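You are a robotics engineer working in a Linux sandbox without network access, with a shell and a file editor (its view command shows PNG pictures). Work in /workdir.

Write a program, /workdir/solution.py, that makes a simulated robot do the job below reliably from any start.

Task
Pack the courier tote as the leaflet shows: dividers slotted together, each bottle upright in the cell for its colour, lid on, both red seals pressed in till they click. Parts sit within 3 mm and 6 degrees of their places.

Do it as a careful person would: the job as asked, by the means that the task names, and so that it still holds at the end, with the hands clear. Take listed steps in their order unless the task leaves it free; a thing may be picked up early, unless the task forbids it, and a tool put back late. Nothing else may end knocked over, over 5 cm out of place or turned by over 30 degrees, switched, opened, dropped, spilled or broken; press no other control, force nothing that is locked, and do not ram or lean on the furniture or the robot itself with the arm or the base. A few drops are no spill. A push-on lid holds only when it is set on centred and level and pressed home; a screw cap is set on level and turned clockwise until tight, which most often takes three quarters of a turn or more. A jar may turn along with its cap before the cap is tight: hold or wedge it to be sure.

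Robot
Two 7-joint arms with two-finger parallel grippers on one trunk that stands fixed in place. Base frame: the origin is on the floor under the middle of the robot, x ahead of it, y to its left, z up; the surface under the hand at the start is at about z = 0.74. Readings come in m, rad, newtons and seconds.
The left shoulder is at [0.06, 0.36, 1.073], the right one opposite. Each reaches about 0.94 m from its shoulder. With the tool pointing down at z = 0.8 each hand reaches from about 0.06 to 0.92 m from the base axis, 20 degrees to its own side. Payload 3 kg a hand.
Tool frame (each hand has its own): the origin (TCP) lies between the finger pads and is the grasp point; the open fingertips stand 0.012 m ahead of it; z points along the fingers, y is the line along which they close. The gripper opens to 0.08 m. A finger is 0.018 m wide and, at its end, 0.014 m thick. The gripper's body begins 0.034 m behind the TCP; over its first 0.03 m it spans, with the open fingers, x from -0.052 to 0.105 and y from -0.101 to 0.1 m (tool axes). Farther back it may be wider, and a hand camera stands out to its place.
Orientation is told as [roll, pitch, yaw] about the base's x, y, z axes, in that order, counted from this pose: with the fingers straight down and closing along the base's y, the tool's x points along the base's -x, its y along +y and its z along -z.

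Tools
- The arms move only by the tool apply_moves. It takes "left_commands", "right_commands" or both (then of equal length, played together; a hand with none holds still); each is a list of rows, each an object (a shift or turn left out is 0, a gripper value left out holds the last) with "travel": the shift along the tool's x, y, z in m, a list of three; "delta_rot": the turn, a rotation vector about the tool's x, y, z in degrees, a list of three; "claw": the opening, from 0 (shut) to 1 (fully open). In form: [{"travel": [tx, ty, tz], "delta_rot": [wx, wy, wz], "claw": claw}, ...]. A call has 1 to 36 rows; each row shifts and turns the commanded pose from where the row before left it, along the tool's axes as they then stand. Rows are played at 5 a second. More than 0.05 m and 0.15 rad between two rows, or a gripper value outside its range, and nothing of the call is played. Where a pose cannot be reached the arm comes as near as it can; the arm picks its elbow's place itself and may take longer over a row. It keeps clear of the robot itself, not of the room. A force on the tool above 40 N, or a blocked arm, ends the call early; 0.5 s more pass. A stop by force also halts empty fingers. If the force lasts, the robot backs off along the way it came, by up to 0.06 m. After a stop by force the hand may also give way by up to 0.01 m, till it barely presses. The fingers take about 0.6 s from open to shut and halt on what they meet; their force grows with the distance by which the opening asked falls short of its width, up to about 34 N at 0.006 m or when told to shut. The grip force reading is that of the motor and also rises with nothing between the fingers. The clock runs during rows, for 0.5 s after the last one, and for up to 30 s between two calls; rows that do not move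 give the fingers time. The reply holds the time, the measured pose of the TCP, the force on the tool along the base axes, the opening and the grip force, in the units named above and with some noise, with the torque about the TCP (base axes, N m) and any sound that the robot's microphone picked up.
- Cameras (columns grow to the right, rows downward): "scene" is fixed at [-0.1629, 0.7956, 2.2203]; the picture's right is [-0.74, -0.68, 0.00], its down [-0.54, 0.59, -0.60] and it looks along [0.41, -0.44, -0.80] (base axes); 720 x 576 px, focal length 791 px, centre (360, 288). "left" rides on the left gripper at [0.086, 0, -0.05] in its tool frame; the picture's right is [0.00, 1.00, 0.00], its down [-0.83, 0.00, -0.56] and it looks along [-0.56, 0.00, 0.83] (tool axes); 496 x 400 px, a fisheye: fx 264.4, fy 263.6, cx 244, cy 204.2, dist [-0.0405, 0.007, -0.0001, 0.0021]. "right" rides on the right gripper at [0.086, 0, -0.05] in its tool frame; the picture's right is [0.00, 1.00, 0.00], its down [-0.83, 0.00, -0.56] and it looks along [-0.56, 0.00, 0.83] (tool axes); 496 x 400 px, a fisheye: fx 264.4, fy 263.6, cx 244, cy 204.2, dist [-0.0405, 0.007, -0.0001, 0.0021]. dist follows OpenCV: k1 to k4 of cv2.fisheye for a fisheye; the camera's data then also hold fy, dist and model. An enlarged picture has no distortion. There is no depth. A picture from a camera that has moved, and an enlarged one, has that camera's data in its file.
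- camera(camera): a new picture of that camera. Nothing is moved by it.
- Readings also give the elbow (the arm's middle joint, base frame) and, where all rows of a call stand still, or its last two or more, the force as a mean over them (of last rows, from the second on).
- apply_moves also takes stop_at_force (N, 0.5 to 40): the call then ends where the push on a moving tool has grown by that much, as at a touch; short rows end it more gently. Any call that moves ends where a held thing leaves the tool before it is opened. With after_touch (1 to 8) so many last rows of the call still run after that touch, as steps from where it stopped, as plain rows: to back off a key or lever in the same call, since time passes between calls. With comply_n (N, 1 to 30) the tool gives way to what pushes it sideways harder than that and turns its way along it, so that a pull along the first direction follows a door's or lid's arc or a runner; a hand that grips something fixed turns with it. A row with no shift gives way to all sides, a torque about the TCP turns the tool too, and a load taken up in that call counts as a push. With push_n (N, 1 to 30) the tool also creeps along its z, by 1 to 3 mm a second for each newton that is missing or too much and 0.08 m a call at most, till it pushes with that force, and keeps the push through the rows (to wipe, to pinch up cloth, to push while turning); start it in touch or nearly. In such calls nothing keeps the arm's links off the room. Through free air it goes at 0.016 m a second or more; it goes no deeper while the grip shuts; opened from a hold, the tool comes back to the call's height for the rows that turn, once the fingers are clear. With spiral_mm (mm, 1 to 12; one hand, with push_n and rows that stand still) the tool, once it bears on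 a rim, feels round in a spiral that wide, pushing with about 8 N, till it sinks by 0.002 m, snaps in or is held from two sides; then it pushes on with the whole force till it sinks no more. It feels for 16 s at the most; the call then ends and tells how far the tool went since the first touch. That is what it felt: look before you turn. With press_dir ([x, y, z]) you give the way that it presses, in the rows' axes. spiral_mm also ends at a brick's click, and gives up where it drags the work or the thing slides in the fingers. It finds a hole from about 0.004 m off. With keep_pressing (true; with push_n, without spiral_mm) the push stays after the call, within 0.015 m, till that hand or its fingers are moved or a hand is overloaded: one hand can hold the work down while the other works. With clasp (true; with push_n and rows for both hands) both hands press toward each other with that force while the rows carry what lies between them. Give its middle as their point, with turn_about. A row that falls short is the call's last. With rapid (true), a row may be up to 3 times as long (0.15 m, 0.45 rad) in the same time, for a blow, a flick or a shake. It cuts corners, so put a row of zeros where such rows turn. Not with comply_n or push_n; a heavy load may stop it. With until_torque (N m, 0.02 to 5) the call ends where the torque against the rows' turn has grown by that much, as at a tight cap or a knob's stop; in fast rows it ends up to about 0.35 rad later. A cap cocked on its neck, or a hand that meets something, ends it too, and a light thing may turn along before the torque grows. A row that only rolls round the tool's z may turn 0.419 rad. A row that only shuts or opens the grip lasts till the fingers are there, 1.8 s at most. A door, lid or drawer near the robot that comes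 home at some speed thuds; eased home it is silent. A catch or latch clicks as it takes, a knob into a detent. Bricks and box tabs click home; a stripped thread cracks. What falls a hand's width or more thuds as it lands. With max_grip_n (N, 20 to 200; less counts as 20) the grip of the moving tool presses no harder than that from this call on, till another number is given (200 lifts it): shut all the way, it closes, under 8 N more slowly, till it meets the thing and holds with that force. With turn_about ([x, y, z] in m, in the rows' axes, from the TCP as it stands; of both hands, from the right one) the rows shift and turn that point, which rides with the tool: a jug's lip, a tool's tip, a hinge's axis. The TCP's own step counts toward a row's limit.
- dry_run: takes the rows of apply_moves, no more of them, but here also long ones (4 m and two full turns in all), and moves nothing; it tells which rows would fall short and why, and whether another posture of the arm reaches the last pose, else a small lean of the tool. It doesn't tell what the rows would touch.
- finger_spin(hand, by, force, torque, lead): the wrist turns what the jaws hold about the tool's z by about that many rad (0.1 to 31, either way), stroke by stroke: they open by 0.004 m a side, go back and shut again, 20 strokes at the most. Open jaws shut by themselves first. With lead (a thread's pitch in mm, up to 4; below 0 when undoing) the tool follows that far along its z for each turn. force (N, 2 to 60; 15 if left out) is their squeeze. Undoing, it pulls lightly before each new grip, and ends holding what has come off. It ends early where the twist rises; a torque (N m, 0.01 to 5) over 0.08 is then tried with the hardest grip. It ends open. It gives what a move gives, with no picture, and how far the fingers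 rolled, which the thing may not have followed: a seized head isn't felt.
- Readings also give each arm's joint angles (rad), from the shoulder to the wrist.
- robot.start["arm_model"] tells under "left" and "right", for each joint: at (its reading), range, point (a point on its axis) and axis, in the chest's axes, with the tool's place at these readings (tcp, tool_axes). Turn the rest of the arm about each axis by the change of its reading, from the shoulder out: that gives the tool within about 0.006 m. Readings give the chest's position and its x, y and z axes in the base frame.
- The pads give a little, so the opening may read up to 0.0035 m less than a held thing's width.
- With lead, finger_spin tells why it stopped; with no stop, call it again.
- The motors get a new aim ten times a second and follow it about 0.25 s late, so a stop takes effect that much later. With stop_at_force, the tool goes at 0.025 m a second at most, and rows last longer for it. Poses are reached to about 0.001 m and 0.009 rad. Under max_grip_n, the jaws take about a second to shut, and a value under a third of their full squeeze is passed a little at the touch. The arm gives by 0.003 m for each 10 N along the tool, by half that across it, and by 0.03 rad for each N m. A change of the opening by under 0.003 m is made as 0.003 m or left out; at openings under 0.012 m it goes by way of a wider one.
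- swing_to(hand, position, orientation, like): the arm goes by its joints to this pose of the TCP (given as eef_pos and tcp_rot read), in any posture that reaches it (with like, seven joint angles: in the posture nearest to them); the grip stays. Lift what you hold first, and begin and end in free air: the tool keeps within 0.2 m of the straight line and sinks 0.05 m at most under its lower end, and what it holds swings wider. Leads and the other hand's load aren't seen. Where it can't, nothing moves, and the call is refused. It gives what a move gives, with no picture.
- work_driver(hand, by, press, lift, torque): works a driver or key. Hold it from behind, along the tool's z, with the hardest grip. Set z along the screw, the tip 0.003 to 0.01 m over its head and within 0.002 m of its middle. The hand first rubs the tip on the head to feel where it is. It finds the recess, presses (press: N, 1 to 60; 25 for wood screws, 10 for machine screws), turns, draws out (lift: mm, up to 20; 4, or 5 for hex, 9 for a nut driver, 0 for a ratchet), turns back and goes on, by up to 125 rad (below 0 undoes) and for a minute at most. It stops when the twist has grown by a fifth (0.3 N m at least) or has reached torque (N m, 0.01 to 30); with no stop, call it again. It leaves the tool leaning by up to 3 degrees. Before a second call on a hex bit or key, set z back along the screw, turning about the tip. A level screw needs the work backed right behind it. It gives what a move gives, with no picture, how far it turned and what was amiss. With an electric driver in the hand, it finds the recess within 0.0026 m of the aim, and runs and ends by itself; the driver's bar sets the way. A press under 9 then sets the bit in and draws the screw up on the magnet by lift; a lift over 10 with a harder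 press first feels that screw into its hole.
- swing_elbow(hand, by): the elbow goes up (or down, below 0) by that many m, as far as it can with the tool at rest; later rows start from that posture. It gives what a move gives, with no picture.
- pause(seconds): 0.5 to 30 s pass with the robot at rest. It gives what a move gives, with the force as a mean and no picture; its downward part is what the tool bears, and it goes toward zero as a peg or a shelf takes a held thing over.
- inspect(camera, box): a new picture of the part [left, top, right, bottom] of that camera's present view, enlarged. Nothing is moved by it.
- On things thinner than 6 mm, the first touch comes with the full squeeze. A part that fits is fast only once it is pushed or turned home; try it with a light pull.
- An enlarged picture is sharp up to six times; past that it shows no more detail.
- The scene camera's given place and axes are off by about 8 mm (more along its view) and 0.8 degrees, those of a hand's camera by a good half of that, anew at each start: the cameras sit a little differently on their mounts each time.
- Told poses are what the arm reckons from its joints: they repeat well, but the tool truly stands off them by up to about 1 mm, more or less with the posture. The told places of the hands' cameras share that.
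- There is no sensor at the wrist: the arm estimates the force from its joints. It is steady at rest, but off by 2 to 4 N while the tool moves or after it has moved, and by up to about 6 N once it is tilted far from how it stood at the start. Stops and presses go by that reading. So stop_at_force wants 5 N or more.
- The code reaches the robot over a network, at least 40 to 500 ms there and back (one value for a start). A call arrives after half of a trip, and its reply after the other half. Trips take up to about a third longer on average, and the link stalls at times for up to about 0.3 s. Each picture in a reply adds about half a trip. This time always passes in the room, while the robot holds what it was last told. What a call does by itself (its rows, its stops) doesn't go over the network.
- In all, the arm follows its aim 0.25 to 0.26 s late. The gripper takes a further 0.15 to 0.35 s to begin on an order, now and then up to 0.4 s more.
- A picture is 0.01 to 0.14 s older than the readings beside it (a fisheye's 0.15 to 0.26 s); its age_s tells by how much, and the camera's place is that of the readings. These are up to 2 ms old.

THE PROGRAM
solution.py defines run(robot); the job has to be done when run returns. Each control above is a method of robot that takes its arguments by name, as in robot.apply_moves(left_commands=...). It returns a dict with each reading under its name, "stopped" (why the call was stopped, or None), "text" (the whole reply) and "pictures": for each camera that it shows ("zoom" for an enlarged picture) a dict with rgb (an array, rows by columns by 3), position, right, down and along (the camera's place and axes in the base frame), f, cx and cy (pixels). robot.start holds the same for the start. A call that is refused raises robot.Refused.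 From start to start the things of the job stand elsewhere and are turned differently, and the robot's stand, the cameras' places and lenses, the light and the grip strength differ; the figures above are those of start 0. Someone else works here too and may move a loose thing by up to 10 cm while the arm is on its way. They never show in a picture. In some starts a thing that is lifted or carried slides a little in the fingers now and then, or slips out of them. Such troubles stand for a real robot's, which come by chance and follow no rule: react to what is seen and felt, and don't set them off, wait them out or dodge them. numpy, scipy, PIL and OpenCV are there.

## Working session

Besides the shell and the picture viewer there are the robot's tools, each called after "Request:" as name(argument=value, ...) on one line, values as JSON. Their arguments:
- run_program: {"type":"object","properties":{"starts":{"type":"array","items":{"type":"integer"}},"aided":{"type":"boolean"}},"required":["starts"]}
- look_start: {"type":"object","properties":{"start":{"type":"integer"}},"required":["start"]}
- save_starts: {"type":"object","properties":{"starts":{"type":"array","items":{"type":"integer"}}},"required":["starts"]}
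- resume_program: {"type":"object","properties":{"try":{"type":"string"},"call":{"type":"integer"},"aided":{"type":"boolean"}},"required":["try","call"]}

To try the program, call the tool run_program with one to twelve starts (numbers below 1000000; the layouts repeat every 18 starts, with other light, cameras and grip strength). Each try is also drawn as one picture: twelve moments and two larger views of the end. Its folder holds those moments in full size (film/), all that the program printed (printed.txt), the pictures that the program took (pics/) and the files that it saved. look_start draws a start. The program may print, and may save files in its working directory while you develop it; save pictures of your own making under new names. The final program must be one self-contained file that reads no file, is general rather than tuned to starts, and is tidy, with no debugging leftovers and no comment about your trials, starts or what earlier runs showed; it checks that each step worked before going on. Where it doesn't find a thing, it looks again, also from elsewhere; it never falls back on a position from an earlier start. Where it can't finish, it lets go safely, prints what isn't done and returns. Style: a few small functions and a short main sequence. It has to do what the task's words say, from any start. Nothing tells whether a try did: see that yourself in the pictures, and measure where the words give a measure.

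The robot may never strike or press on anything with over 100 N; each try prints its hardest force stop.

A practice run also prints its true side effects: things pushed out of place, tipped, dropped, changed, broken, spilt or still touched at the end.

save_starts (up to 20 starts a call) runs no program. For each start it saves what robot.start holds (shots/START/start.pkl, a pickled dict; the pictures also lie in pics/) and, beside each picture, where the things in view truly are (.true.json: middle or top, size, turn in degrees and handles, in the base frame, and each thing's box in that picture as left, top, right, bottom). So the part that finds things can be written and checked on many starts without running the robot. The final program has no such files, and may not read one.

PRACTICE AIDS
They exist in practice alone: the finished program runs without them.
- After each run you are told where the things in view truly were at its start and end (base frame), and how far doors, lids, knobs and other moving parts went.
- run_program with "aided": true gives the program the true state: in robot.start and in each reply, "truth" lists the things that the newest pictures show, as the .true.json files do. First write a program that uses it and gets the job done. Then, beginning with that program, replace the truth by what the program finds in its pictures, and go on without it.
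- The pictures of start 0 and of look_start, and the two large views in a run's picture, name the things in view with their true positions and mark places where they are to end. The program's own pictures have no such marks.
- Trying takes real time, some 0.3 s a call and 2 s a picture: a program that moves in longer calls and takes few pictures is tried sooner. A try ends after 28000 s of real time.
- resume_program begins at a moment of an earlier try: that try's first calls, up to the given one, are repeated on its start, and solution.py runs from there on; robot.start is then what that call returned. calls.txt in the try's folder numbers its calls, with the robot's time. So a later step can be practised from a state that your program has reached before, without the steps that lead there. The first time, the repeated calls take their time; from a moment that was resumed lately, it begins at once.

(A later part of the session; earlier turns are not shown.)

```bash
cd /workdir && cat src/e_steps.py
```

```text
# ------------------------------------------------------------------ picking and placing

def measure(thing, views):
    """Finds the thing again in close views; returns the motion from where it was thought to be."""
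    again = fit(replace(thing), views, 8 * MM)
    note('measure', thing, again)
    if min(match_edges(view, again, 3 * MM)[1] for view in views) < SURE:
        raise Trouble(f"the {thing.shape.name} is not where it was")
    change = again.pose @ np.linalg.inv(thing.pose)
    thing.pose = again.pose
    return change


def examine(arm, thing, like):
    """A close view of the whole thing, with the hand held much like that."""
    corners = thing.corners()
    top = np.r_[thing.middle[:2], corners[:, 2].max()]
    height = max(0.15 + 0.3 * np.ptp(corners, axis=0).max(), CRUISE - 0.02 - top[2])
    for turn in (0, 30, -30, 60, -60, 90, -90):
        pose = arm.viewpoint(top, like.yaw + turn, height, like.pitch)
        if pose:
            arm.travel(pose)
            return arm.look(corners)
    raise Trouble(f"the {arm.name} camera can't get close enough")


def choose(bench, things, holds, goals, enough=12 * MM):
    """The best plan for any of those things that its arm can follow."""
    options = [plan for thing in things for plan in plans(bench, thing, holds, goals, enough)]
    for plan in sorted(options, key=lambda plan: -plan.score)[:8]:
        start, goal = plan.pose(plan.start), plan.pose(plan.goal)
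        note('plan', plan, start, goal)
        if plan.arm.can_follow(via_cruise(plan.arm.pose(), start) + via_cruise(start, goal)):
            bench.plan = plan
            return plan
    return None


def arrange(bench, things, holds, goals, enough=12 * MM, lifts=None):
    """A plan for one of the things; if there is no fair one, one of them is first set down at a better place."""
    if not things:
        raise Trouble("the part is not to be seen")
    plan = choose(bench, [thing for thing in things if thing.spread is not ASKEW], holds, goals, enough)
    for thing in things:
        if plan is None or plan.score < 0.5:
            places = (frame(at, yaw) @ thing.shape.rest for at in bench.free_places()[:12]
                      for yaw in range(0, 360 if thing.shape.symmetry else 1, 45))
            good = islice((place for place in places if any(
                plan.score > 3 for plan in plans(bench, replace(thing, pose=place), holds, goals, enough))), 12)
            aside = choose(bench, [thing], lifts or holds, [pose for place in good for pose in standing(thing, place)])
            if aside:
                pick(bench, aside)
                set_down(bench, aside)
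                plan = choose(bench, [thing], holds, goals, enough)
    if plan is None and lifts:
        shove(bench, things[0])
    if plan is None:
        raise Trouble(f"no hand can bring the {things[0].shape.name} to its place")
    return plan


def shove(bench, thing):
    """Pushes a lying thing with the shut fingers toward where there is more room to take hold of it."""
    middle, radius = np.r_[thing.middle[:2], TABLE], thing.shape.rest[2, 3]
    ways = [apply(frame(yaw=yaw), [1, 0, 0]) for yaw in range(0, 360, 15)]
    rooms = [bench.room_at(middle + np.outer([0.05, 0.1], way), thing) for way in ways]
    for way, room in sorted(zip(ways, rooms), key=lambda pair: -pair[1].sum()):
        line = middle - np.outer(np.arange(0, 0.1, 2 * MM), way)
        behind = np.linalg.inv(thing.pose) @ frame(line[np.argmax(gaps(thing, line) > 0.02)], heading(way))
        holds = [Hold(behind @ pinching(radius / MM / 2, yaw, pitch), 0, 0, 0, abs(pitch) / 30)
                 for yaw in range(0, 360, 30) for pitch in (-25, -12, 0, 12, 25, 40)]
        plan = room.min() > radius and choose(bench, [thing], holds, [frame(0.1 * way) @ thing.pose])
        if plan:
            plan.arm.travel(plan.pose(plan.start).up(0.12))
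            plan.arm.grip(0)
            if not plan.arm.feel(plan.pose(plan.start)):
                plan.arm.feel(plan.pose(plan.goal))
            note('shoved', plan.arm.pose().at - plan.pose(plan.goal).at)
            return


def grasp(bench, plan, guide=None):
    """Takes hold of the planned thing, which may be found by a guide that it stands in."""
    arm, hold, thing = plan.arm, plan.hold, plan.thing
    views = [examine(arm, guide or thing, plan.pose(plan.start))]
    plan.start = measure(guide or thing, views) @ plan.start
    arm.move(plan.pose(plan.start).up(0.07), opening=hold.width + hold.spare)
    blocked = arm.feel(plan.pose(plan.start).up(28 * MM), step=10 * MM)
    if not blocked and not guide:
        plan.start = measure(thing, views + [arm.look(thing.corners())]) @ plan.start
    if blocked or arm.feel(plan.pose(plan.start).up(8 * MM)) or arm.feel(plan.pose(plan.start)):
        raise Trouble(f"the hand met something on its way to the {thing.shape.name}")
    arm.grip(0)
    if not plan.holds():
        arm.grip(hold.width + hold.spare)
        raise Trouble(f"the fingers missed the {thing.shape.name}")
    off = np.linalg.inv(plan.start @ hold.tool) @ arm.tool()    # the pads centre the thing along their y
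    plan.hold = replace(hold, tool=hold.tool @ frame(off[:3, 3] * [1, 0, 1], pitch=np.degrees(off[0, 2])))
    bench.loose.remove(thing)
    bench.held, plan.guide = plan, guide
    note('gripped', plan)


def pick(bench, plan, guide=None):
    grasp(bench, plan, guide)
    arm = plan.arm
    if arm.feel(arm.pose().up(18 * MM), force=15) or arm.move(arm.pose().at_least(CRUISE)):
        raise Trouble(f"the {plan.thing.shape.name} is caught")


def bring(plan, height, into=None):
    """Carries what is held over its place, and looks again at what it is to go into."""
    arm = plan.arm
    arm.travel(plan.pose(plan.goal).up(height))
    if into:
        view = arm.look(into.corners())
        view.hide(arm.tool() @ np.linalg.inv(plan.hold.tool), plan.thing.shape.pieces)
        plan.goal = measure(into, [view]) @ plan.goal
    note('brought', plan)


def lower(plan, stages):
    """Goes down in stages (mm over the goal), setting the hand right at each; returns how high it ended."""
    arm, goal = plan.arm, plan.pose(plan.goal)
    for height in stages:
        if not plan.holds():
            raise Trouble("the part slipped out of the fingers")
        if arm.feel(goal.up(height * MM), step=(5 if height > 2 else 1.5) * MM):
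            break
    note('lowered', arm, goal)
    return arm.pose().at[2] - goal.at[2]


def let_go(bench, plan):
    arm = plan.arm
    arm.grip(plan.hold.width + plan.hold.slack)
    plan.thing.pose, plan.thing.spread, bench.held = plan.goal, ON_TABLE, None
    bench.loose.append(plan.thing)
    if arm.feel(arm.pose().up(22 * MM)):
        raise Trouble("the hand caught on something")


def set_down(bench, plan, into=None):
    bring(plan, 0.125 if into else 0.05, into)
    lower(plan, (25, 4, -1))
    let_go(bench, plan)


def put_back(bench):
    """Returns what a hand still holds to where it was taken from."""
    plan = bench.held
    if plan and plan.holds():
        plan.goal = plan.start
        set_down(bench, plan, plan.guide)
    bench.held = None


def touch(bench, top, over=5 * MM):
    """Sets the shut fingers lightly on a point; returns the arm, and how much higher they came to rest."""
    arm, goal = bench.arm_over(top + mm(0, 0, 12))
    arm.travel(goal.up(over + 0.04))
    arm.grip(0)
    if not arm.feel(goal.up(over)):
        arm.feel(goal.up(-5 * MM), 8, 1.5 * MM)
    note('pressed', arm, goal)
    return arm, arm.pose().at[2] - goal.at[2]


def push(arm, force):
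    """Presses on with that force; tells whether something clicked."""
    arm.play([{}] * 4, push_n=force)
    note('pushed', force, arm.pose().at, arm.read('wrist_force'))
    return any(sound in arm.reading["text"] for sound in ("snap", "click"))


# ------------------------------------------------------------------ the job

def pack_divider(bench, slot, x):
    shape, yaw, short = (LONG_DIVIDER, 0, 8) if slot == RACK_SLOTS[0] else (SHORT_DIVIDER, 90, 17)
    seat = frame(mm(x, 0, FLOOR), yaw)
    if slot in bench.slots:
        if not bench.of(RACK):
            raise Trouble("the rack is not to be seen")
        rack = bench.of(RACK)[0]
        divider = min(bench.of(shape), key=lambda thing: np.linalg.norm(thing.at - racked(rack, slot).at))
        divider.pose = racked(rack, slot).pose
        plan = choose(bench, [divider], DIVIDER_HOLDS, alike(bench.tote.pose @ seat @ frame(mm(0, 0, short)), 180))
        if plan is None:
            raise Trouble("no hand can bring the divider to the tote")
        pick(bench, plan, rack)
        bring(plan, 0.125, bench.tote)
        if lower(plan, (102 - short, 82 - short, 67 - short, 6, 0)) > 6 * MM:
            raise Trouble("the divider did not go in")
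        bench.slots.remove(slot)
        let_go(bench, plan)
    if abs(touch(bench, apply(bench.tote.pose @ seat, mm(0, 0, DIVIDER_HEIGHT)), 18 * MM)[1]) > 2.5 * MM:
        raise Trouble("the divider does not sit at its height")
    bench.pack(shape, seat)


def stand_up(bench, bottles):
    goals = [pose for at in bench.free_places()[:8] for pose in alike(frame(at), 30)]
    plan = arrange(bench, bottles, FALLEN_HOLDS, goals, lifts=FALLEN_LIFTS)
    pick(bench, plan)
    set_down(bench, plan)
    plan.thing.shape = BOTTLES[plan.thing.shape.colour]


def off_centre(bench, bottle, seat):
    """The shift that would bring a bottle in the tote to its seat."""
    arm, pose = bench.arm_over(bench.tote.at + mm(0, 0, RIM))
    view = examine(arm, bench.tote, pose)
    cap = Thing(CAPS[bottle.shape.colour], measure(bench.tote, [view]) @ bottle.pose)
    measure(cap, [view])
    bottle.pose = cap.pose
    note('off_centre', np.round(1000 * ((bench.tote.pose @ seat)[:3, 3] - bottle.at), 1))
    return (bench.tote.pose @ seat)[:3, 3] - bottle.at


def centre(bench, bottle, seat):
    """Shifts a bottle to the middle of its cell, unless it stands there or the fingers have no room."""
    for _ in range(3):
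        shift = off_centre(bench, bottle, seat)
        plan = np.linalg.norm(shift) > 2 * MM and choose(bench, [bottle], CELL_HOLDS, alike(bottle.pose, 0), 4 * MM)
        if not plan:
            return
        grasp(bench, plan, bench.tote)
        plan.goal = frame(shift) @ plan.start
        plan.arm.feel(plan.arm.pose().up(3 * MM))
        lower(plan, (3, -3))
        let_go(bench, plan)


def next_cell(bench):
    """The first empty cell; but one whose bottle lies hemmed in waits until the others are out of the way."""
    empty = [(colour, seat) for colour, seat in CELLS if not any(part.pose is seat for part in bench.seats)]
    for colour, seat in empty:
        lifts = (plan for bottle in bench.of(FALLEN[colour]) for plan in plans(bench, bottle, FALLEN_LIFTS, [bottle.pose]))
        if bench.of(BOTTLES[colour]) or any(plan.score > 3.5 for plan in lifts):
            return colour, seat
    return empty[0]


def pack_bottle(bench):
    for bottle in [thing for thing in bench.loose if thing.shape in FALLEN.values() and thing.middle[2] > TABLE + 0.05]:
        stand_up(bench, [bottle])
    colour, seat = next_cell(bench)
    note('cell', colour, seat[:2, 3])
    if not bench.of(BOTTLES[colour]):
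        stand_up(bench, bench.of(FALLEN[colour]))
    bottle = next((thing for thing in bench.of(BOTTLES[colour]) if thing.at[2] > TABLE + 2 * MM), None)
    if bottle is None or np.linalg.norm(off_centre(bench, bottle, seat)) > 0.02:
        things, holds = ([bottle], CELL_HOLDS) if bottle else (bench.of(BOTTLES[colour]), BOTTLE_HOLDS)
        plan = arrange(bench, things, holds, alike(bench.tote.pose @ seat, 0), 4 * MM)
        pick(bench, plan, bottle and bench.tote)
        bring(plan, 0.115, bench.tote)
        if lower(plan, (100, 65, 26, 12, 3, -3)) > 12 * MM:
            raise Trouble("the bottle did not go in")
        let_go(bench, plan)
        bottle = plan.thing
    centre(bench, bottle, seat)
    bench.pack(bottle.shape, seat)


def close_lid(bench):
    seat = frame(mm(0, 0, RIM - LID_LIP))
    plan = arrange(bench, bench.of(LID), LID_HOLDS, alike(bench.tote.pose @ seat, 180))
    plan.goal = measure(bench.tote, [examine(plan.arm, bench.tote, plan.pose(plan.goal))]) @ plan.goal
    pick(bench, plan)
    bring(plan, 0.05)
    if not -2 * MM < lower(plan, (25, 10, 3, -4)) < 14 * MM:
        raise Trouble("the lid did not come to lie on the tote")
    let_go(bench, plan)
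    handle = apply(plan.goal, mm(0, 0, HANDLE_TOP))
    arm, _ = touch(bench, handle, 10 * MM)
    push(arm, 15)
    if abs(arm.pose().at[2] - 12 * MM - handle[2]) > 2 * MM:
        raise Trouble("the lid is not seated")
    bench.pack(LID, seat)


def find_lid(bench, arm, yaw):
    """Measures the closed tote by its lid; returns the view and the motion from where it was thought to be."""
    lid = bench.packed(LID)[0]
    view = examine(arm, lid, Pose(lid.at, yaw))
    change = measure(lid, [view])
    bench.tote.pose = change @ bench.tote.pose
    return view, change


def allow_for_slide(plan):
    """Looks at the seal in the hand, and shifts its goal if it has slid across its pin."""
    arm, held = plan.arm, plan.arm.tool() @ np.linalg.inv(plan.hold.tool)
    tries = [Thing(replace(SEAL, colour="glossy red"), frame(mm(0, 0, -sunk)) @ held, spread=UNTURNED)
             for sunk in (0, 3, 6, 9)]
    view = arm.look(tries[1].corners(), 10 * MM)
    seal = max((fit(guess, [view], 4 * MM) for guess in tries), key=lambda thing: thing.seen)
    ahead = apply(frame(yaw=arm.pose().yaw), [1, 0, 0])
    slide = (seal.at - held[:3, 3]) @ ahead
    note('slide', np.round(slide * 1000, 1), np.round((seal.at - held[:3, 3]) * 1000, 1), seal.seen)
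    if seal.seen < 0.8:
        raise Trouble("the seal has turned in the fingers")
    if abs(slide) > 2.2 * MM:
        plan.goal = frame(-slide * ahead) @ plan.goal


def insert_seal(bench, seat):
    goals = alike(bench.tote.pose @ seat @ frame(mm(0, 0, 8)), 0)
    plan = arrange(bench, bench.of(SEAL), SEAL_HOLDS, goals, 6 * MM, SEAL_LIFTS)
    arm = plan.arm
    plan.goal = find_lid(bench, arm, plan.pose(plan.goal).yaw)[1] @ plan.goal
    pick(bench, plan)
    bring(plan, 0.04)
    allow_for_slide(plan)
    if lower(plan, (26, 15, 0)) > 6 * MM:
        raise Trouble("the seal did not go in")
    let_go(bench, plan)


def press_seal(bench, x):
    seat = frame(mm(x, 0, RIM - LID_LIP + LID_TOP + 8))
    for inserted in (False, True):
        arm, pose = bench.arm_over(bench.tote.at + mm(0, 0, RIM))
        view, _ = find_lid(bench, arm, pose.yaw)
        head = apply(bench.tote.pose @ seat, mm(0, 0, 8))
        if view.sample(view.mask("glossy red"), head[None, None]) > 0.5:
            break
        if inserted:
            raise Trouble("the seal is not in its hole")
        insert_seal(bench, seat)
    arm, height = touch(bench, head, 14 * MM)
    if height < -3 * MM or not any(push(arm, force) for force in (22, 26, 30)):
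        raise Trouble("the seal did not click")
    bench.pack(SEAL, seat)


def steps():
    """The leaflet's steps in their order, each as its name, its function and its arguments."""
    for slot, x in zip(RACK_SLOTS, (0, -PITCH, 0, PITCH)):
        yield "divider", pack_divider, (slot, x)
    for _ in CELLS:
        yield "bottle", pack_bottle, ()
    yield "lid", close_lid, ()
    for x in (HOLE_X, -HOLE_X):
        yield "seal", press_seal, (x,)


def persist(bench, step, arguments, troubles):
    """Does a step; after each mishap the hands are freed and the table is surveyed anew, from another side."""
    for yaw in (0, 0, 30, -30, 15, -15) * 2:
        try:
            if not bench.surveyed:
                put_back(bench)
                bench.survey(yaw)
                note('stock', [(t.shape.name, np.round(t.middle, 3).tolist(), round(float(t.seen), 2)) for t in bench.loose])
            note('step', step.__name__, arguments)
            step(bench, *arguments)
            return True
        except troubles as trouble:
            print(f"Starting this step over: {trouble}.")
            note('NOTE', trouble)
            note('trouble', bench)
            bench.note_failure()
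    return False


def run(robot):
    bench, todo, troubles = Bench(robot), list(steps()), (Trouble, robot.Refused)
    while todo and persist(bench, *todo[0][1:], troubles):
        todo.pop(0)
    for finish in (lambda: put_back(bench), bench.left.park, bench.right.park):
        with suppress(*troubles):
            finish()
    print("Not done: " + ", ".join(name for name, *_ in todo) if todo else "The tote is packed and sealed.")
```

Request:
run_program(starts=[24,44,51,37,40,30,20,36,52,53,54,55], aided=true)

```text
start 24: the program ran to its end; ended at 891 s after 568 calls; force stops 0; side effects: none; picture: runs/015_start24/film.png
truly, at the start (base frame, m): courier tote middle [0.571, 0.037, 0.789], turned -89.0 degrees; long divider middle [0.741, 0.295, 0.775], turned -90.0 degrees; short divider middle [0.609, 0.295, 0.775], turned -90.0 degrees; short divider middle [0.653, 0.295, 0.775], turned -90.0 degrees; short divider middle [0.697, 0.295, 0.775], turned -90.0 degrees; green bottle middle [0.676, -0.178, 0.783], turned 113.0 degrees; green bottle middle [0.801, -0.319, 0.783], turned 128.0 degrees; orange bottle middle [0.678, -0.268, 0.783], turned -176.0 degrees; orange bottle middle [0.69, 0.04, 0.783], turned 91.0 degrees; purple bottle middle [0.45, -0.257, 0.783], turned 5.0 degrees; purple bottle middle [0.802, -0.184, 0.783], turned -74.0 degrees; pink bottle middle [0.599, -0.362, 0.783], turned -10.0 degrees; pink bottle middle [0.689, 0.11, 0.783], turned 177.0 degrees; tote lid middle [0.805, 0.02, 0.753], turned -90.0 degrees; red seal middle [0.479, 0.232, 0.748], turned -56.0 degrees; red seal middle [0.548, 0.303, 0.748], turned -128.0 degrees
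truly, at the end (base frame, m): courier tote middle [0.572, 0.037, 0.789], turned -89.0 degrees; tote lid middle [0.572, 0.036, 0.845], turned -89.0 degrees; red seal middle [0.57, 0.15, 0.839], turned 86.0 degrees; red seal middle [0.573, -0.076, 0.839], turned 145.0 degrees; scanner battery middle [0.598, 0.7, 0.746], turned -90.0 degrees; green bush middle [0.6, -0.49, 0.746], turned -90.0 degrees; unwinder base middle [0.66, -0.65, 0.795], turned -90.0 degrees; guide spool middle [0.61, -0.81, 0.766], turned -90.0 degrees; scanner battery middle [0.7, 0.735, 0.746], turned -91.0 degrees
The tote is packed and sealed.
sim 891 s, cpu 38 s, 568 calls, 115 views

start 44: the program ran to its end; ended at 1102 s after 752 calls; force stops 0; side effects: none; picture: runs/015_start44/film.png
truly, at the start (base frame, m): courier tote middle [0.509, -0.095, 0.789], turned -17.0 degrees; long divider middle [0.697, 0.299, 0.775], turned -95.0 degrees; short divider middle [0.566, 0.31, 0.775], turned -95.0 degrees; short divider middle [0.609, 0.306, 0.775], turned -95.0 degrees; short divider middle [0.653, 0.302, 0.775], turned -95.0 degrees; green bottle middle [0.627, -0.332, 0.783], turned -142.0 degrees; green bottle middle [0.666, -0.253, 0.783], turned 164.0 degrees; orange bottle middle [0.506, -0.399, 0.783], turned 86.0 degrees; orange bottle middle [0.502, -0.266, 0.783], turned 160.0 degrees; purple bottle middle [0.851, -0.276, 0.783], turned -24.0 degrees; purple bottle middle [0.741, -0.322, 0.783], turned -155.0 degrees; pink bottle middle [0.611, -0.418, 0.783], turned 142.0 degrees; pink bottle middle [0.663, 0.046, 0.783], turned 22.0 degrees; tote lid middle [0.801, -0.039, 0.753], turned -74.0 degrees; red seal middle [0.559, 0.14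, 0.748], turned -119.0 degrees; red seal middle [0.652, 0.124, 0.748], turned 6.0 degrees
truly, at the end (base frame, m): courier tote middle [0.508, -0.096, 0.789], turned -17.0 degrees; tote lid middle [0.508, -0.096, 0.845], turned -17.0 degrees; red seal middle [0.616, -0.13, 0.839], turned 121.0 degrees; red seal middle [0.4, -0.063, 0.839], turned 74.0 degrees; scanner battery middle [0.51, 0.7, 0.746], turned -87.0 degrees; green bush middle [0.6, -0.49, 0.746], turned -90.0 degrees; scanner battery middle [0.598, 0.7, 0.746], turned -90.0 degrees; unwinder base middle [0.66, -0.65, 0.795], turned -90.0 degrees; guide spool middle [0.61, -0.81, 0.766], turned -90.0 degrees; scanner battery middle [0.7, 0.735, 0.746], turned -91.0 degrees; grey platter middle [0.71, -0.46, 0.754], turned -90.0 degrees
Starting this step over: the part slipped out of the fingers.
Starting this step over: the part slipped out of the fingers.
Starting this step over: the seal is not where it was.
The tote is packed and sealed.
sim 1102 s, cpu 66 s, 752 calls, 184 views

start 51: the program ran to its end; ended at 1094 s after 713 calls; force stops 0; side effects: none; picture: runs/015_start51/film.png
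truly, at the start (base frame, m): courier tote middle [0.63, 0.055, 0.789], turned -91.0 degrees; long divider middle [0.712, 0.39, 0.775], turned -82.0 degrees; short divider middle [0.581, 0.372, 0.775], turned -82.0 degrees; short divider middle [0.625, 0.378, 0.775], turned -82.0 degrees; short divider middle [0.669, 0.384, 0.775], turned -82.0 degrees; green bottle middle [0.735, -0.09, 0.783], turned -79.0 degrees; green bottle middle [0.488, -0.207, 0.783], turned -136.0 degrees; orange bottle middle [0.416, -0.068, 0.783], turned -135.0 degrees; orange bottle middle [0.506, 0.126, 0.783], turned -169.0 degrees; purple bottle middle [0.611, -0.212, 0.783], turned -153.0 degrees; purple bottle middle [0.7, -0.181, 0.783], turned -116.0 degrees; pink bottle middle [0.67, -0.292, 0.783], turned -32.0 degrees; pink bottle middle [0.578, -0.31, 0.783], turned 34.0 degrees; tote lid middle [0.753, 0.107, 0.753], turned -89.0 degrees; red seal middle [0.45, 0.174, 0.748], turned -35.0 degrees; red seal middle [0.474, 0.076, 0.748], turned 4.0 degrees
truly, at the end (base frame, m): courier tote middle [0.631, 0.055, 0.789], turned -90.0 degrees; tote lid middle [0.631, 0.055, 0.845], turned 90.0 degrees; red seal middle [0.632, 0.168, 0.839], turned 113.0 degrees; red seal middle [0.63, -0.058, 0.839], turned 139.0 degrees; guide spool middle [0.56, -0.76, 0.766], turned -90.0 degrees; unwinder base middle [0.61, -0.6, 0.795], turned -90.0 degrees; green bush middle [0.55, -0.44, 0.746], turned -90.0 degrees; narrow label roll middle [0.67, -0.78, 0.76], turned -90.0 degrees; grey platter middle [0.66, -0.41, 0.754], turned -90.0 degrees; slotted block middle [0.651, 0.361, 0.753], turned -82.0 degrees; red brake ring middle [0.73, -0.65, 0.745], turned -90.0 degrees
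Starting this step over: the part slipped out of the fingers.
Starting this step over: the part slipped out of the fingers.
The tote is packed and sealed.
sim 1094 s, cpu 77 s, 713 calls, 170 views

start 37: the program ran to its end; ended at 1149 s after 769 calls; force stops 0; side effects: none; picture: runs/015_start37/film.png
truly, at the start (base frame, m): courier tote middle [0.608, -0.04, 0.789], turned 103.0 degrees; long divider middle [0.583, 0.222, 0.775], turned -105.0 degrees; short divider middle [0.455, 0.257, 0.775], turned -105.0 degrees; short divider middle [0.498, 0.245, 0.775], turned -105.0 degrees; short divider middle [0.54, 0.234, 0.775], turned -105.0 degrees; green bottle middle [0.817, -0.34, 0.783], turned 121.0 degrees; green bottle middle [0.783, -0.242, 0.783], turned 61.0 degrees; orange bottle middle [0.518, -0.375, 0.783], turned -8.0 degrees; orange bottle middle [0.602, -0.232, 0.783], turned 149.0 degrees; purple bottle middle [0.417, -0.283, 0.783], turned 61.0 degrees; purple bottle middle [0.439, 0.022, 0.783], turned 94.0 degrees; pink bottle middle [0.697, -0.253, 0.783], turned -97.0 degrees; pink bottle middle [0.349, -0.083, 0.783], turned -97.0 degrees; tote lid middle [0.755, -0.03, 0.753], turned -90.0 degrees; red seal middle [0.714, 0.333, 0.748], turned 172.0 degrees; red seal middle [0.745, 0.159, 0.748], turned -84.0 degrees
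truly, at the end (base frame, m): courier tote middle [0.61, -0.04, 0.789], turned 103.0 degrees; tote lid middle [0.61, -0.039, 0.845], turned 103.0 degrees; red seal middle [0.584, 0.07, 0.839], turned 102.0 degrees; red seal middle [0.636, -0.15, 0.839], turned -180.0 degrees; green bush middle [0.55, -0.54, 0.746], turned -90.0 degrees; scanner battery middle [0.548, 0.65, 0.746], turned -90.0 degrees; unwinder base middle [0.61, -0.7, 0.795], turned -90.0 degrees; scanner battery middle [0.65, 0.685, 0.746], turned -91.0 degrees; grey platter middle [0.66, -0.51, 0.754], turned -90.0 degrees; guide spool middle [0.56, -0.86, 0.766], turned -90.0 degrees
Starting this step over: the part slipped out of the fingers.
Starting this step over: the right arm did not get to its place.
Starting this step over: it found no way there; nothing moved.
The tote is packed and sealed.
sim 1149 s, cpu 73 s, 768 calls, 191 views

start 40: the program ran to its end; ended at 2048 s after 1158 calls; force stops 0; side effects: none; picture: runs/015_start40/film.png
truly, at the start (base frame, m): courier tote middle [0.535, -0.002, 0.789], turned 69.0 degrees; long divider middle [0.741, 0.245, 0.775], turned -90.0 degrees; short divider middle [0.609, 0.245, 0.775], turned -90.0 degrees; short divider middle [0.653, 0.245, 0.775], turned -90.0 degrees; short divider middle [0.697, 0.245, 0.775], turned -90.0 degrees; green bottle middle [0.722, -0.17, 0.783], turned -106.0 degrees; green bottle middle [0.788, -0.332, 0.783], turned 65.0 degrees; orange bottle middle [0.553, -0.352, 0.783], turned -172.0 degrees; orange bottle middle [0.775, -0.266, 0.783], turned -120.0 degrees; purple bottle middle [0.546, -0.445, 0.783], turned -22.0 degrees; purple bottle middle [0.594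, -0.274, 0.783], turned -172.0 degrees; pink bottle middle [0.675, -0.399, 0.783], turned -44.0 degrees; pink bottle middle [0.603, -0.189, 0.783], turned -82.0 degrees; tote lid middle [0.826, -0.029, 0.753], turned -87.0 degrees; red seal middle [0.676, 0.346, 0.748], turned -40.0 degrees; red seal middle [0.68, -0.052, 0.748], turned 5.0 degrees
truly, at the end (base frame, m): courier tote middle [0.537, 0.001, 0.789], turned 69.0 degrees; tote lid middle [0.537, 0.001, 0.845], turned -111.0 degrees; red seal middle [0.503, -0.109, 0.758], turned 139.0 degrees; red seal middle [0.577, 0.106, 0.839], turned -23.0 degrees; green bush middle [0.6, -0.54, 0.746], turned -90.0 degrees; unwinder base middle [0.66, -0.7, 0.795], turned -90.0 degrees; guide spool middle [0.61, -0.86, 0.766], turned -90.0 degrees; grey platter middle [0.71, -0.51, 0.754], turned -90.0 degrees
Starting this step over: the part slipped out of the fingers.
Starting this step over: the part slipped out of the fingers.
Starting this step over: no hand can bring the seal to its place.
Starting this step over: no hand can bring the seal to its place.
Starting this step over: no hand can bring the seal to its place.
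Starting this step over: no hand can bring the seal to its place.
Starting this step over: no hand can bring the seal to its place.
Starting this step over: no hand can bring the seal to its place.
Starting this step over: no hand can bring the seal to its place.
Starting this step over: no hand can bring the seal to its place.
Starting this step over: no hand can bring the seal to its place.
Starting this step over: no hand can bring the seal to its place.
Starting this step over: no hand can bring the seal to its place.
Not done: seal
sim 2048 s, cpu 300 s, 1158 calls, 381 views

start 30: the program ran to its end; ended at 930 s after 525 calls; force stops 0; side effects: none; picture: runs/015_start30/film.png
truly, at the start (base frame, m): courier tote middle [0.678, 0.151, 0.789], turned -93.0 degrees; long divider middle [0.76, 0.413, 0.775], turned -98.0 degrees; short divider middle [0.629, 0.431, 0.775], turned -98.0 degrees; short divider middle [0.673, 0.425, 0.775], turned -98.0 degrees; short divider middle [0.716, 0.419, 0.775], turned -98.0 degrees; green bottle middle [0.574, -0.303, 0.783], turned -168.0 degrees; green bottle middle [0.769, -0.139, 0.783], turned 84.0 degrees; orange bottle middle [0.435, -0.115, 0.783], turned -79.0 degrees; orange bottle middle [0.542, 0.213, 0.783], turned 117.0 degrees; purple bottle middle [0.57, -0.16, 0.783], turned -135.0 degrees; purple bottle middle [0.849, -0.178, 0.783], turned 54.0 degrees; pink bottle middle [0.624, -0.082, 0.783], turned 120.0 degrees; pink bottle middle [0.543, 0.065, 0.783], turned 78.0 degrees; tote lid middle [0.817, 0.114, 0.753], turned -91.0 degrees; red seal middle [0.462, 0.254, 0.748], turned -113.0 degrees; red seal middle [0.495, 0.325, 0.748], turned -174.0 degrees
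truly, at the end (base frame, m): courier tote middle [0.678, 0.151, 0.789], turned -93.0 degrees; tote lid middle [0.678, 0.151, 0.845], turned 87.0 degrees; red seal middle [0.684, 0.264, 0.839], turned 87.0 degrees; red seal middle [0.672, 0.038, 0.839], turned -154.0 degrees; guide spool middle [0.61, -0.71, 0.766], turned -90.0 degrees; scanner battery middle [0.51, 0.8, 0.746], turned -87.0 degrees; unwinder base middle [0.66, -0.55, 0.795], turned -90.0 degrees; scanner battery middle [0.598, 0.8, 0.746], turned -90.0 degrees; green bush middle [0.6, -0.39, 0.746], turned -90.0 degrees; slotted block middle [0.692, 0.402, 0.753], turned -98.0 degrees; narrow label roll middle [0.72, -0.73, 0.76], turned -90.0 degrees
The tote is packed and sealed.
sim 929 s, cpu 26 s, 525 calls, 107 views

start 20: the program ran to its end; ended at 1148 s after 626 calls; force stops 0; side effects: none; picture: runs/015_start20/film.png
truly, at the start (base frame, m): courier tote middle [0.686, 0.077, 0.789], turned 89.0 degrees; long divider middle [0.749, 0.402, 0.775], turned -105.0 degrees; short divider middle [0.622, 0.437, 0.775], turned -105.0 degrees; short divider middle [0.665, 0.426, 0.775], turned -105.0 degrees; short divider middle [0.707, 0.414, 0.775], turned -105.0 degrees; green bottle middle [0.521, 0.029, 0.783], turned -79.0 degrees; green bottle middle [0.649, -0.159, 0.783], turned -69.0 degrees; orange bottle middle [0.548, 0.113, 0.783], turned -112.0 degrees; orange bottle middle [0.662, 0.258, 0.783], turned -56.0 degrees; purple bottle middle [0.83, -0.122, 0.783], turned 3.0 degrees; purple bottle middle [0.813, -0.207, 0.783], turned 17.0 degrees; pink bottle middle [0.471, -0.111, 0.783], turned -18.0 degrees; pink bottle middle [0.562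, -0.041, 0.783], turned -151.0 degrees; tote lid middle [0.853, 0.102, 0.753], turned -74.0 degrees; red seal middle [0.87, 0.481, 0.748], turned 29.0 degrees; red seal middle [0.886, 0.323, 0.748], turned 88.0 degrees
truly, at the end (base frame, m): courier tote middle [0.689, 0.077, 0.789], turned 88.0 degrees; tote lid middle [0.69, 0.077, 0.845], turned 88.0 degrees; red seal middle [0.693, 0.19, 0.839], turned 114.0 degrees; red seal middle [0.685, -0.036, 0.839], turned 160.0 degrees; scanner battery middle [0.56, 0.8, 0.746], turned -87.0 degrees; guide spool middle [0.66, -0.71, 0.766], turned -90.0 degrees; scanner battery middle [0.648, 0.8, 0.746], turned -90.0 degrees; unwinder base middle [0.71, -0.55, 0.795], turned -90.0 degrees; green bush middle [0.65, -0.39, 0.746], turned -90.0 degrees; slotted block middle [0.682, 0.4, 0.753], turned -105.0 degrees
Starting this step over: the seal is not where it was.
The tote is packed and sealed.
sim 1148 s, cpu 38 s, 626 calls, 140 views

start 36: the program ran to its end; ended at 1953 s after 1154 calls; force stops 0; side effects: none; picture: runs/015_start36/film.png
truly, at the start (base frame, m): courier tote middle [0.504, 0.058, 0.789], turned 124.0 degrees; long divider middle [0.7, 0.357, 0.775], turned -91.0 degrees; short divider middle [0.568, 0.359, 0.775], turned -91.0 degrees; short divider middle [0.612, 0.359, 0.775], turned -91.0 degrees; short divider middle [0.656, 0.358, 0.775], turned -91.0 degrees; green bottle middle [0.761, -0.162, 0.783], turned -43.0 degrees; green bottle middle [0.687, -0.119, 0.783], turned 79.0 degrees; orange bottle middle [0.46, -0.136, 0.783], turned 110.0 degrees; orange bottle middle [0.611, -0.15, 0.783], turned 118.0 degrees; purple bottle middle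 [0.537, -0.293, 0.783], turned 177.0 degrees; purple bottle middle [0.681, -0.051, 0.783], turned 117.0 degrees; pink bottle middle [0.645, -0.224, 0.783], turned 145.0 degrees; pink bottle middle [0.538, -0.195, 0.783], turned 147.0 degrees; tote lid middle [0.755, 0.12, 0.753], turned -90.0 degrees; red seal middle [0.742, 0.415, 0.748], turned -89.0 degrees; red seal middle [0.482, 0.365, 0.748], turned 134.0 degrees
truly, at the end (base frame, m): courier tote middle [0.503, 0.058, 0.789], turned 124.0 degrees; tote lid middle [0.504, 0.057, 0.845], turned -56.0 degrees; red seal middle [0.44, 0.151, 0.839], turned 62.0 degrees; red seal middle [0.481, -0.021, 0.748], turned -168.0 degrees; guide spool middle [0.56, -0.71, 0.766], turned -90.0 degrees; unwinder base middle [0.61, -0.55, 0.795], turned -90.0 degrees; green bush middle [0.55, -0.39, 0.746], turned -90.0 degrees; narrow label roll middle [0.67, -0.73, 0.76], turned -90.0 degrees; red brake ring middle [0.73, -0.6, 0.745], turned -90.0 degrees
Starting this step over: the right arm fell short.
Starting this step over: it found no way there; nothing moved.
Starting this step over: the part slipped out of the fingers.
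Starting this step over: no hand can bring the seal to its place.
Starting this step over: no hand can bring the seal to its place.
Starting this step over: no hand can bring the seal to its place.
Starting this step over: no hand can bring the seal to its place.
Starting this step over: no hand can bring the seal to its place.
Starting this step over: no hand can bring the seal to its place.
Starting this step over: no hand can bring the seal to its place.
Starting this step over: no hand can bring the seal to its place.
Starting this step over: no hand can bring the seal to its place.
Starting this step over: no hand can bring the seal to its place.
Starting this step over: no hand can bring the seal to its place.
Starting this step over: no hand can bring the seal to its place.
Not done: seal
sim 1952 s, cpu 320 s, 1153 calls, 391 views

start 52: the program ran to its end; ended at 1025 s after 653 calls; force stops 0; side effects: none; picture: runs/015_start52/film.png
truly, at the start (base frame, m): courier tote middle [0.611, 0.152, 0.789], turned -97.0 degrees; long divider middle [0.713, 0.424, 0.775], turned -79.0 degrees; short divider middle [0.584, 0.398, 0.775], turned -79.0 degrees; short divider middle [0.627, 0.407, 0.775], turned -79.0 degrees; short divider middle [0.67, 0.415, 0.775], turned -79.0 degrees; green bottle middle [0.659, -0.066, 0.783], turned 100.0 degrees; green bottle middle [0.649, -0.141, 0.783], turned -47.0 degrees; orange bottle middle [0.794, -0.141, 0.783], turned 96.0 degrees; orange bottle middle [0.432, 0.172, 0.783], turned -93.0 degrees; purple bottle middle [0.491, 0.139, 0.783], turned 170.0 degrees; purple bottle middle [0.522, -0.116, 0.783], turned -53.0 degrees; pink bottle middle [0.485, 0.047, 0.783], turned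 -124.0 degrees; pink bottle middle [0.542, -0.2, 0.783], turned -162.0 degrees; tote lid middle [0.755, 0.12, 0.753], turned -90.0 degrees; red seal middle [0.755, 0.381, 0.748], turned -5.0 degrees; red seal middle [0.828, 0.159, 0.748], turned 97.0 degrees
truly, at the end (base frame, m): courier tote middle [0.611, 0.151, 0.789], turned -97.0 degrees; tote lid middle [0.611, 0.151, 0.845], turned 83.0 degrees; red seal middle [0.597, 0.038, 0.839], turned 148.0 degrees; red seal middle [0.626, 0.263, 0.839], turned -141.0 degrees; guide spool middle [0.56, -0.71, 0.766], turned -90.0 degrees; unwinder base middle [0.61, -0.55, 0.795], turned -90.0 degrees; green bush middle [0.55, -0.39, 0.746], turned -90.0 degrees; narrow label roll middle [0.67, -0.73, 0.76], turned -90.0 degrees; slotted block middle [0.653, 0.391, 0.753], turned -79.0 degrees; red brake ring middle [0.73, -0.6, 0.745], turned -90.0 degrees
Starting this step over: the part slipped out of the fingers.
The tote is packed and sealed.
sim 1025 s, cpu 49 s, 653 calls, 148 views

start 53: the program ran to its end; ended at 927 s after 591 calls; force stops 0; side effects: none; picture: runs/015_start53/film.png
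truly, at the start (base frame, m): courier tote middle [0.577, -0.025, 0.789], turned 177.0 degrees; long divider middle [0.744, 0.337, 0.775], turned -89.0 degrees; short divider middle [0.612, 0.335, 0.775], turned -89.0 degrees; short divider middle [0.656, 0.336, 0.775], turned -89.0 degrees; short divider middle [0.7, 0.336, 0.775], turned -89.0 degrees; green bottle middle [0.767, -0.221, 0.783], turned -57.0 degrees; green bottle middle [0.863, -0.273, 0.783], turned -18.0 degrees; orange bottle middle [0.621, -0.313, 0.783], turned 165.0 degrees; orange bottle middle [0.698, 0.196, 0.783], turned 7.0 degrees; purple bottle middle [0.837, -0.138, 0.783], turned 155.0 degrees; purple bottle middle [0.685, 0.097, 0.783], turned 78.0 degrees; pink bottle middle [0.611, -0.156, 0.783], turned 33.0 degrees; pink bottle middle [0.709, -0.31, 0.783], turned 10.0 degrees; tote lid middle [0.849, 0.029, 0.753], turned -87.0 degrees; red seal middle [0.537, 0.184, 0.748], turned 87.0 degrees; red seal middle [0.814, 0.37, 0.748], turned -45.0 degrees
truly, at the end (base frame, m): courier tote middle [0.579, -0.026, 0.789], turned 177.0 degrees; tote lid middle [0.58, -0.026, 0.845], turned -3.0 degrees; red seal middle [0.466, -0.02, 0.839], turned -119.0 degrees; red seal middle [0.692, -0.031, 0.839], turned 49.0 degrees; green bush middle [0.65, -0.49, 0.746], turned -90.0 degrees; unwinder base middle [0.71, -0.65, 0.795], turned -90.0 degrees; guide spool middle [0.66, -0.81, 0.766], turned -90.0 degrees
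The tote is packed and sealed.
sim 927 s, cpu 39 s, 591 calls, 119 views

start 54: the program ran to its end; ended at 1091 s after 597 calls; force stops 0; side effects: none; picture: runs/015_start54/film.png
truly, at the start (base frame, m): courier tote middle [0.504, 0.058, 0.789], turned 124.0 degrees; long divider middle [0.7, 0.357, 0.775], turned -91.0 degrees; short divider middle [0.568, 0.359, 0.775], turned -91.0 degrees; short divider middle [0.612, 0.359, 0.775], turned -91.0 degrees; short divider middle [0.656, 0.358, 0.775], turned -91.0 degrees; green bottle middle [0.761, -0.162, 0.783], turned -43.0 degrees; green bottle middle [0.687, -0.119, 0.783], turned 79.0 degrees; orange bottle middle [0.46, -0.136, 0.783], turned 110.0 degrees; orange bottle middle [0.611, -0.15, 0.783], turned 118.0 degrees; purple bottle middle [0.537, -0.293, 0.783], turned 177.0 degrees; purple bottle middle [0.681, -0.051, 0.783], turned 117.0 degrees; pink bottle middle [0.645, -0.224, 0.783], turned 145.0 degrees; pink bottle middle [0.538, -0.195, 0.783], turned 147.0 degrees; tote lid middle [0.755, 0.12, 0.753], turned -90.0 degrees; red seal middle [0.742, 0.415, 0.748], turned -89.0 degrees; red seal middle [0.482, 0.365, 0.748], turned 134.0 degrees
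truly, at the end (base frame, m): courier tote middle [0.503, 0.057, 0.789], turned 124.0 degrees; tote lid middle [0.503, 0.057, 0.845], turned -56.0 degrees; red seal middle [0.44, 0.151, 0.839], turned 62.0 degrees; red seal middle [0.567, -0.036, 0.839], turned -147.0 degrees; guide spool middle [0.56, -0.71, 0.766], turned -90.0 degrees; unwinder base middle [0.61, -0.55, 0.795], turned -90.0 degrees; green bush middle [0.55, -0.39, 0.746], turned -90.0 degrees; narrow label roll middle [0.67, -0.73, 0.76], turned -90.0 degrees; red brake ring middle [0.73, -0.6, 0.745], turned -90.0 degrees
The tote is packed and sealed.
sim 1091 s, cpu 39 s, 597 calls, 122 views

start 55: the program ran to its end; ended at 943 s after 549 calls; force stops 0; side effects: none; picture: runs/015_start55/film.png
truly, at the start (base frame, m): courier tote middle [0.608, -0.04, 0.789], turned 103.0 degrees; long divider middle [0.583, 0.222, 0.775], turned -105.0 degrees; short divider middle [0.455, 0.256, 0.775], turned -105.0 degrees; short divider middle [0.498, 0.245, 0.775], turned -105.0 degrees; short divider middle [0.54, 0.233, 0.775], turned -105.0 degrees; green bottle middle [0.817, -0.341, 0.783], turned 121.0 degrees; green bottle middle [0.783, -0.243, 0.783], turned 61.0 degrees; orange bottle middle [0.518, -0.376, 0.783], turned -9.0 degrees; orange bottle middle [0.602, -0.232, 0.783], turned 149.0 degrees; purple bottle middle [0.417, -0.283, 0.783], turned 61.0 degrees; purple bottle middle [0.439, 0.022, 0.783], turned 94.0 degrees; pink bottle middle [0.697, -0.253, 0.783], turned -97.0 degrees; pink bottle middle [0.349, -0.083, 0.783], turned -97.0 degrees; tote lid middle [0.755, -0.03, 0.753], turned -90.0 degrees; red seal middle [0.714, 0.333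, 0.748], turned 172.0 degrees; red seal middle [0.745, 0.159, 0.748], turned -84.0 degrees
truly, at the end (base frame, m): courier tote middle [0.609, -0.04, 0.789], turned 104.0 degrees; tote lid middle [0.609, -0.04, 0.845], turned 104.0 degrees; red seal middle [0.582, 0.069, 0.839], turned 103.0 degrees; red seal middle [0.636, -0.15, 0.839], turned 178.0 degrees; scanner battery middle [0.46, 0.65, 0.746], turned -87.0 degrees; green bush middle [0.55, -0.54, 0.746], turned -90.0 degrees; unwinder base middle [0.61, -0.7, 0.795], turned -90.0 degrees; grey platter middle [0.66, -0.51, 0.754], turned -90.0 degrees; guide spool middle [0.56, -0.86, 0.766], turned -90.0 degrees; orange flange middle [0.75, -0.625, 0.753], turned -90.0 degrees
The tote is packed and sealed.
sim 943 s, cpu 31 s, 549 calls, 111 views
```

```bash
cd /workdir && cat src/dev.py && cat notes.py && grep -n "NOTE" runs/015_start40/trace.txt | head -5; grep -n "NOTE" runs/015_start36/trace.txt | head -5;  grep -n "NOTE" runs/015_start37/trace.txt | head -5
```

```text
# ---- development only
import pickle as _pk, time as _tm, re as _re
_LOG = []; _TR = open('trace.txt', 'w'); _S = dict(t=0, truth=[], n=0, tag='survey')
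def _w(*a): print('%6.1f' % _S['t'], *a, file=_TR, flush=True)
def _r(v, k=1000, d=1): return np.round(np.asarray(v, float) * k, d).tolist()
def _p(p): return '%s y%.1f p%.1f r%.1f' % (_r(p.at), p.yaw, p.pitch, p.roll)
_vinit = View.__init__
def _vlog(self, picture, arm):
    _vinit(self, picture, arm)
    self.n = len(_LOG)
    _LOG.append(dict(pic=dict(picture, rgb=cv2.imencode('.png', picture['rgb'])[1]), hand=arm.name, tool=arm.tool(), opening=arm.opening(), mount=arm.mount.copy(), wood=arm.wood, t=_S['t'], tag=_S['tag'], truth=_S['truth']))
View.__init__ = _vlog
def _near(at, name=None):
    c = [t for t in _S['truth'] if name is None or name in t['name']]
    if not c: return ''
    t = min(c, key=lambda t: np.linalg.norm(np.subtract(t['centre'], at)))
    return 'TRUE %s %s yaw %s tilt %s z %s' % (t['name'], _r(t['centre'], d=0), t.get('yaw'), t.get('tilt'), t.get('foot_top_z'))
def note(kind, *a):
    if kind == 'step': _S['tag'] = '%s%s' % a; _w('===== call', _S['n'], *a)
    elif kind == 'measure': _w('measure #%d' % (len(_LOG) - 1), a[0].shape.name, _r(a[1].at), 'yaw %.2f' % a[1].yaw, 'moved', _r(a[1].at - a[0].at), '%.2f' % wrap(a[1].yaw - a[0].yaw), 'seen %.2f' % a[1].seen, _near(a[1].at, a[0].shape.name))
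    elif kind == 'plan': _w('plan', a[0].arm.name, a[0].thing.shape.name, 'score %.2f' % a[0].score, _p(a[1]), '->', _p(a[2]))
    elif kind in ('gripped', 'lifted', 'brought', 'released'):
        plan = a[0]; arm = plan.arm
        th = plan.thing; v = arm.look(); part = arm.tool() @ np.linalg.inv(plan.hold.tool)
        c = Thing(th.shape, part).corners(); mid = (c.min(0) + c.max(0)) / 2
        _w(kind, '#%d' % v.n, _p(arm.pose()), 'w %.1f' % (arm.opening() * 1000), 'expect', _r(mid), 'top %.1f' % (c[:, 2].max() * 1000), _near(mid, th.shape.name))
    elif kind in ('lowered', 'pressed'): _w(kind, 'off', _r(a[0].pose().at - a[1].at), _r(a[0].pose().numbers()[3:] - a[1].numbers()[3:], 1, 2), 'F', _r(a[0].read('wrist_force'), 1))
    elif kind == 'trouble':
        for arm in a[0].arms: arm.look()
    else: _w(kind, *a)
class _Spy:
    def __init__(s, robot): s.robot = robot; s.start = robot.start; s.Refused = robot.Refused
    def __getattr__(s, name):
        def call(**k):
            r = getattr(s.robot, name)(**k); _S['n'] += 1
            _S['t'] = r.get('time_s', _S['t'])
            if r.get('truth') and r.get('pictures'): _S['truth'] = r['truth']['things'] if isinstance(r['truth'], dict) else r['truth']
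            snd = [l for l in r['text'].split('\n') if _re.search('sound|hear|click|thud|micro', l)]
            if r.get('stopped') or snd: _w('  call %d' % _S['n'], name, 'stopped:', str(r.get('stopped'))[:110], snd)
            for key in r:
                if 'out of reach' in key: _w('  call %d' % _S['n'], 'SHORT', key[:5], str(r[key])[:110], r.get(key.split()[0] + '_joint angles'))
            if name == 'dry_run' and 'would fall short' in r['text']: _w('  dry', r['text'][:150])
            for h in ('left', 'right'):
                if h + '_joint angles' in r: _S[h] = r[h + '_joint angles']
            return r
        return call
_run = run
def run(robot):
    t0 = _tm.process_time()
    try:
        _run(_Spy(robot))
    finally:
        _pk.dump(_LOG, open('log.pkl', 'wb')); print('sim %.0f s, cpu %.0f s, %d calls, %d views' % (_S['t'], _tm.process_time() - t0, _S['n'], len(_LOG)))
import sys,re,glob
# python3 notes.py RUN before [pattern-to-skip]
B=int(sys.argv[2]); skip=sys.argv[3] if len(sys.argv)>3 else 'xxxx'
for d in sorted(glob.glob('/workdir/runs/%s_start*'%sys.argv[1]),key=lambda s:int(s.split('start')[1])):
    L=[l.rstrip() for l in open(d+'/trace.txt')]; step=''; last=None
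    for k,l in enumerate(L):
        if '=====' in l: step=l[13:]
        if 'NOTE' in l and not re.search(skip,l) and (step[8:],l[7:])!=last:
            last=(step[8:],l[7:]); print('##',d.split('start')[1],step,l[7:])
            for m in L[max(k-B,0):k]:
                if '=====' not in m and ' stock ' not in m: print('    ',re.sub(r'; the commanded.*|stopped: stopped| foot.*','',m)[:200])
141: 548.7 NOTE the part slipped out of the fingers
317:1209.1 NOTE the part slipped out of the fingers
330:1269.5 NOTE no hand can bring the seal to its place
343:1345.1 NOTE no hand can bring the seal to its place
356:1416.0 NOTE no hand can bring the seal to its place
228: 838.8 NOTE the right arm fell short
252: 949.5 NOTE it found no way there; nothing moved
254: 956.1 NOTE the part slipped out of the fingers
300:1135.3 NOTE no hand can bring the seal to its place
313:1207.8 NOTE no hand can bring the seal to its place
166: 542.6 NOTE the part slipped out of the fingers
186: 638.9 NOTE the right arm did not get to its place
208: 736.9 NOTE it found no way there; nothing moved
```

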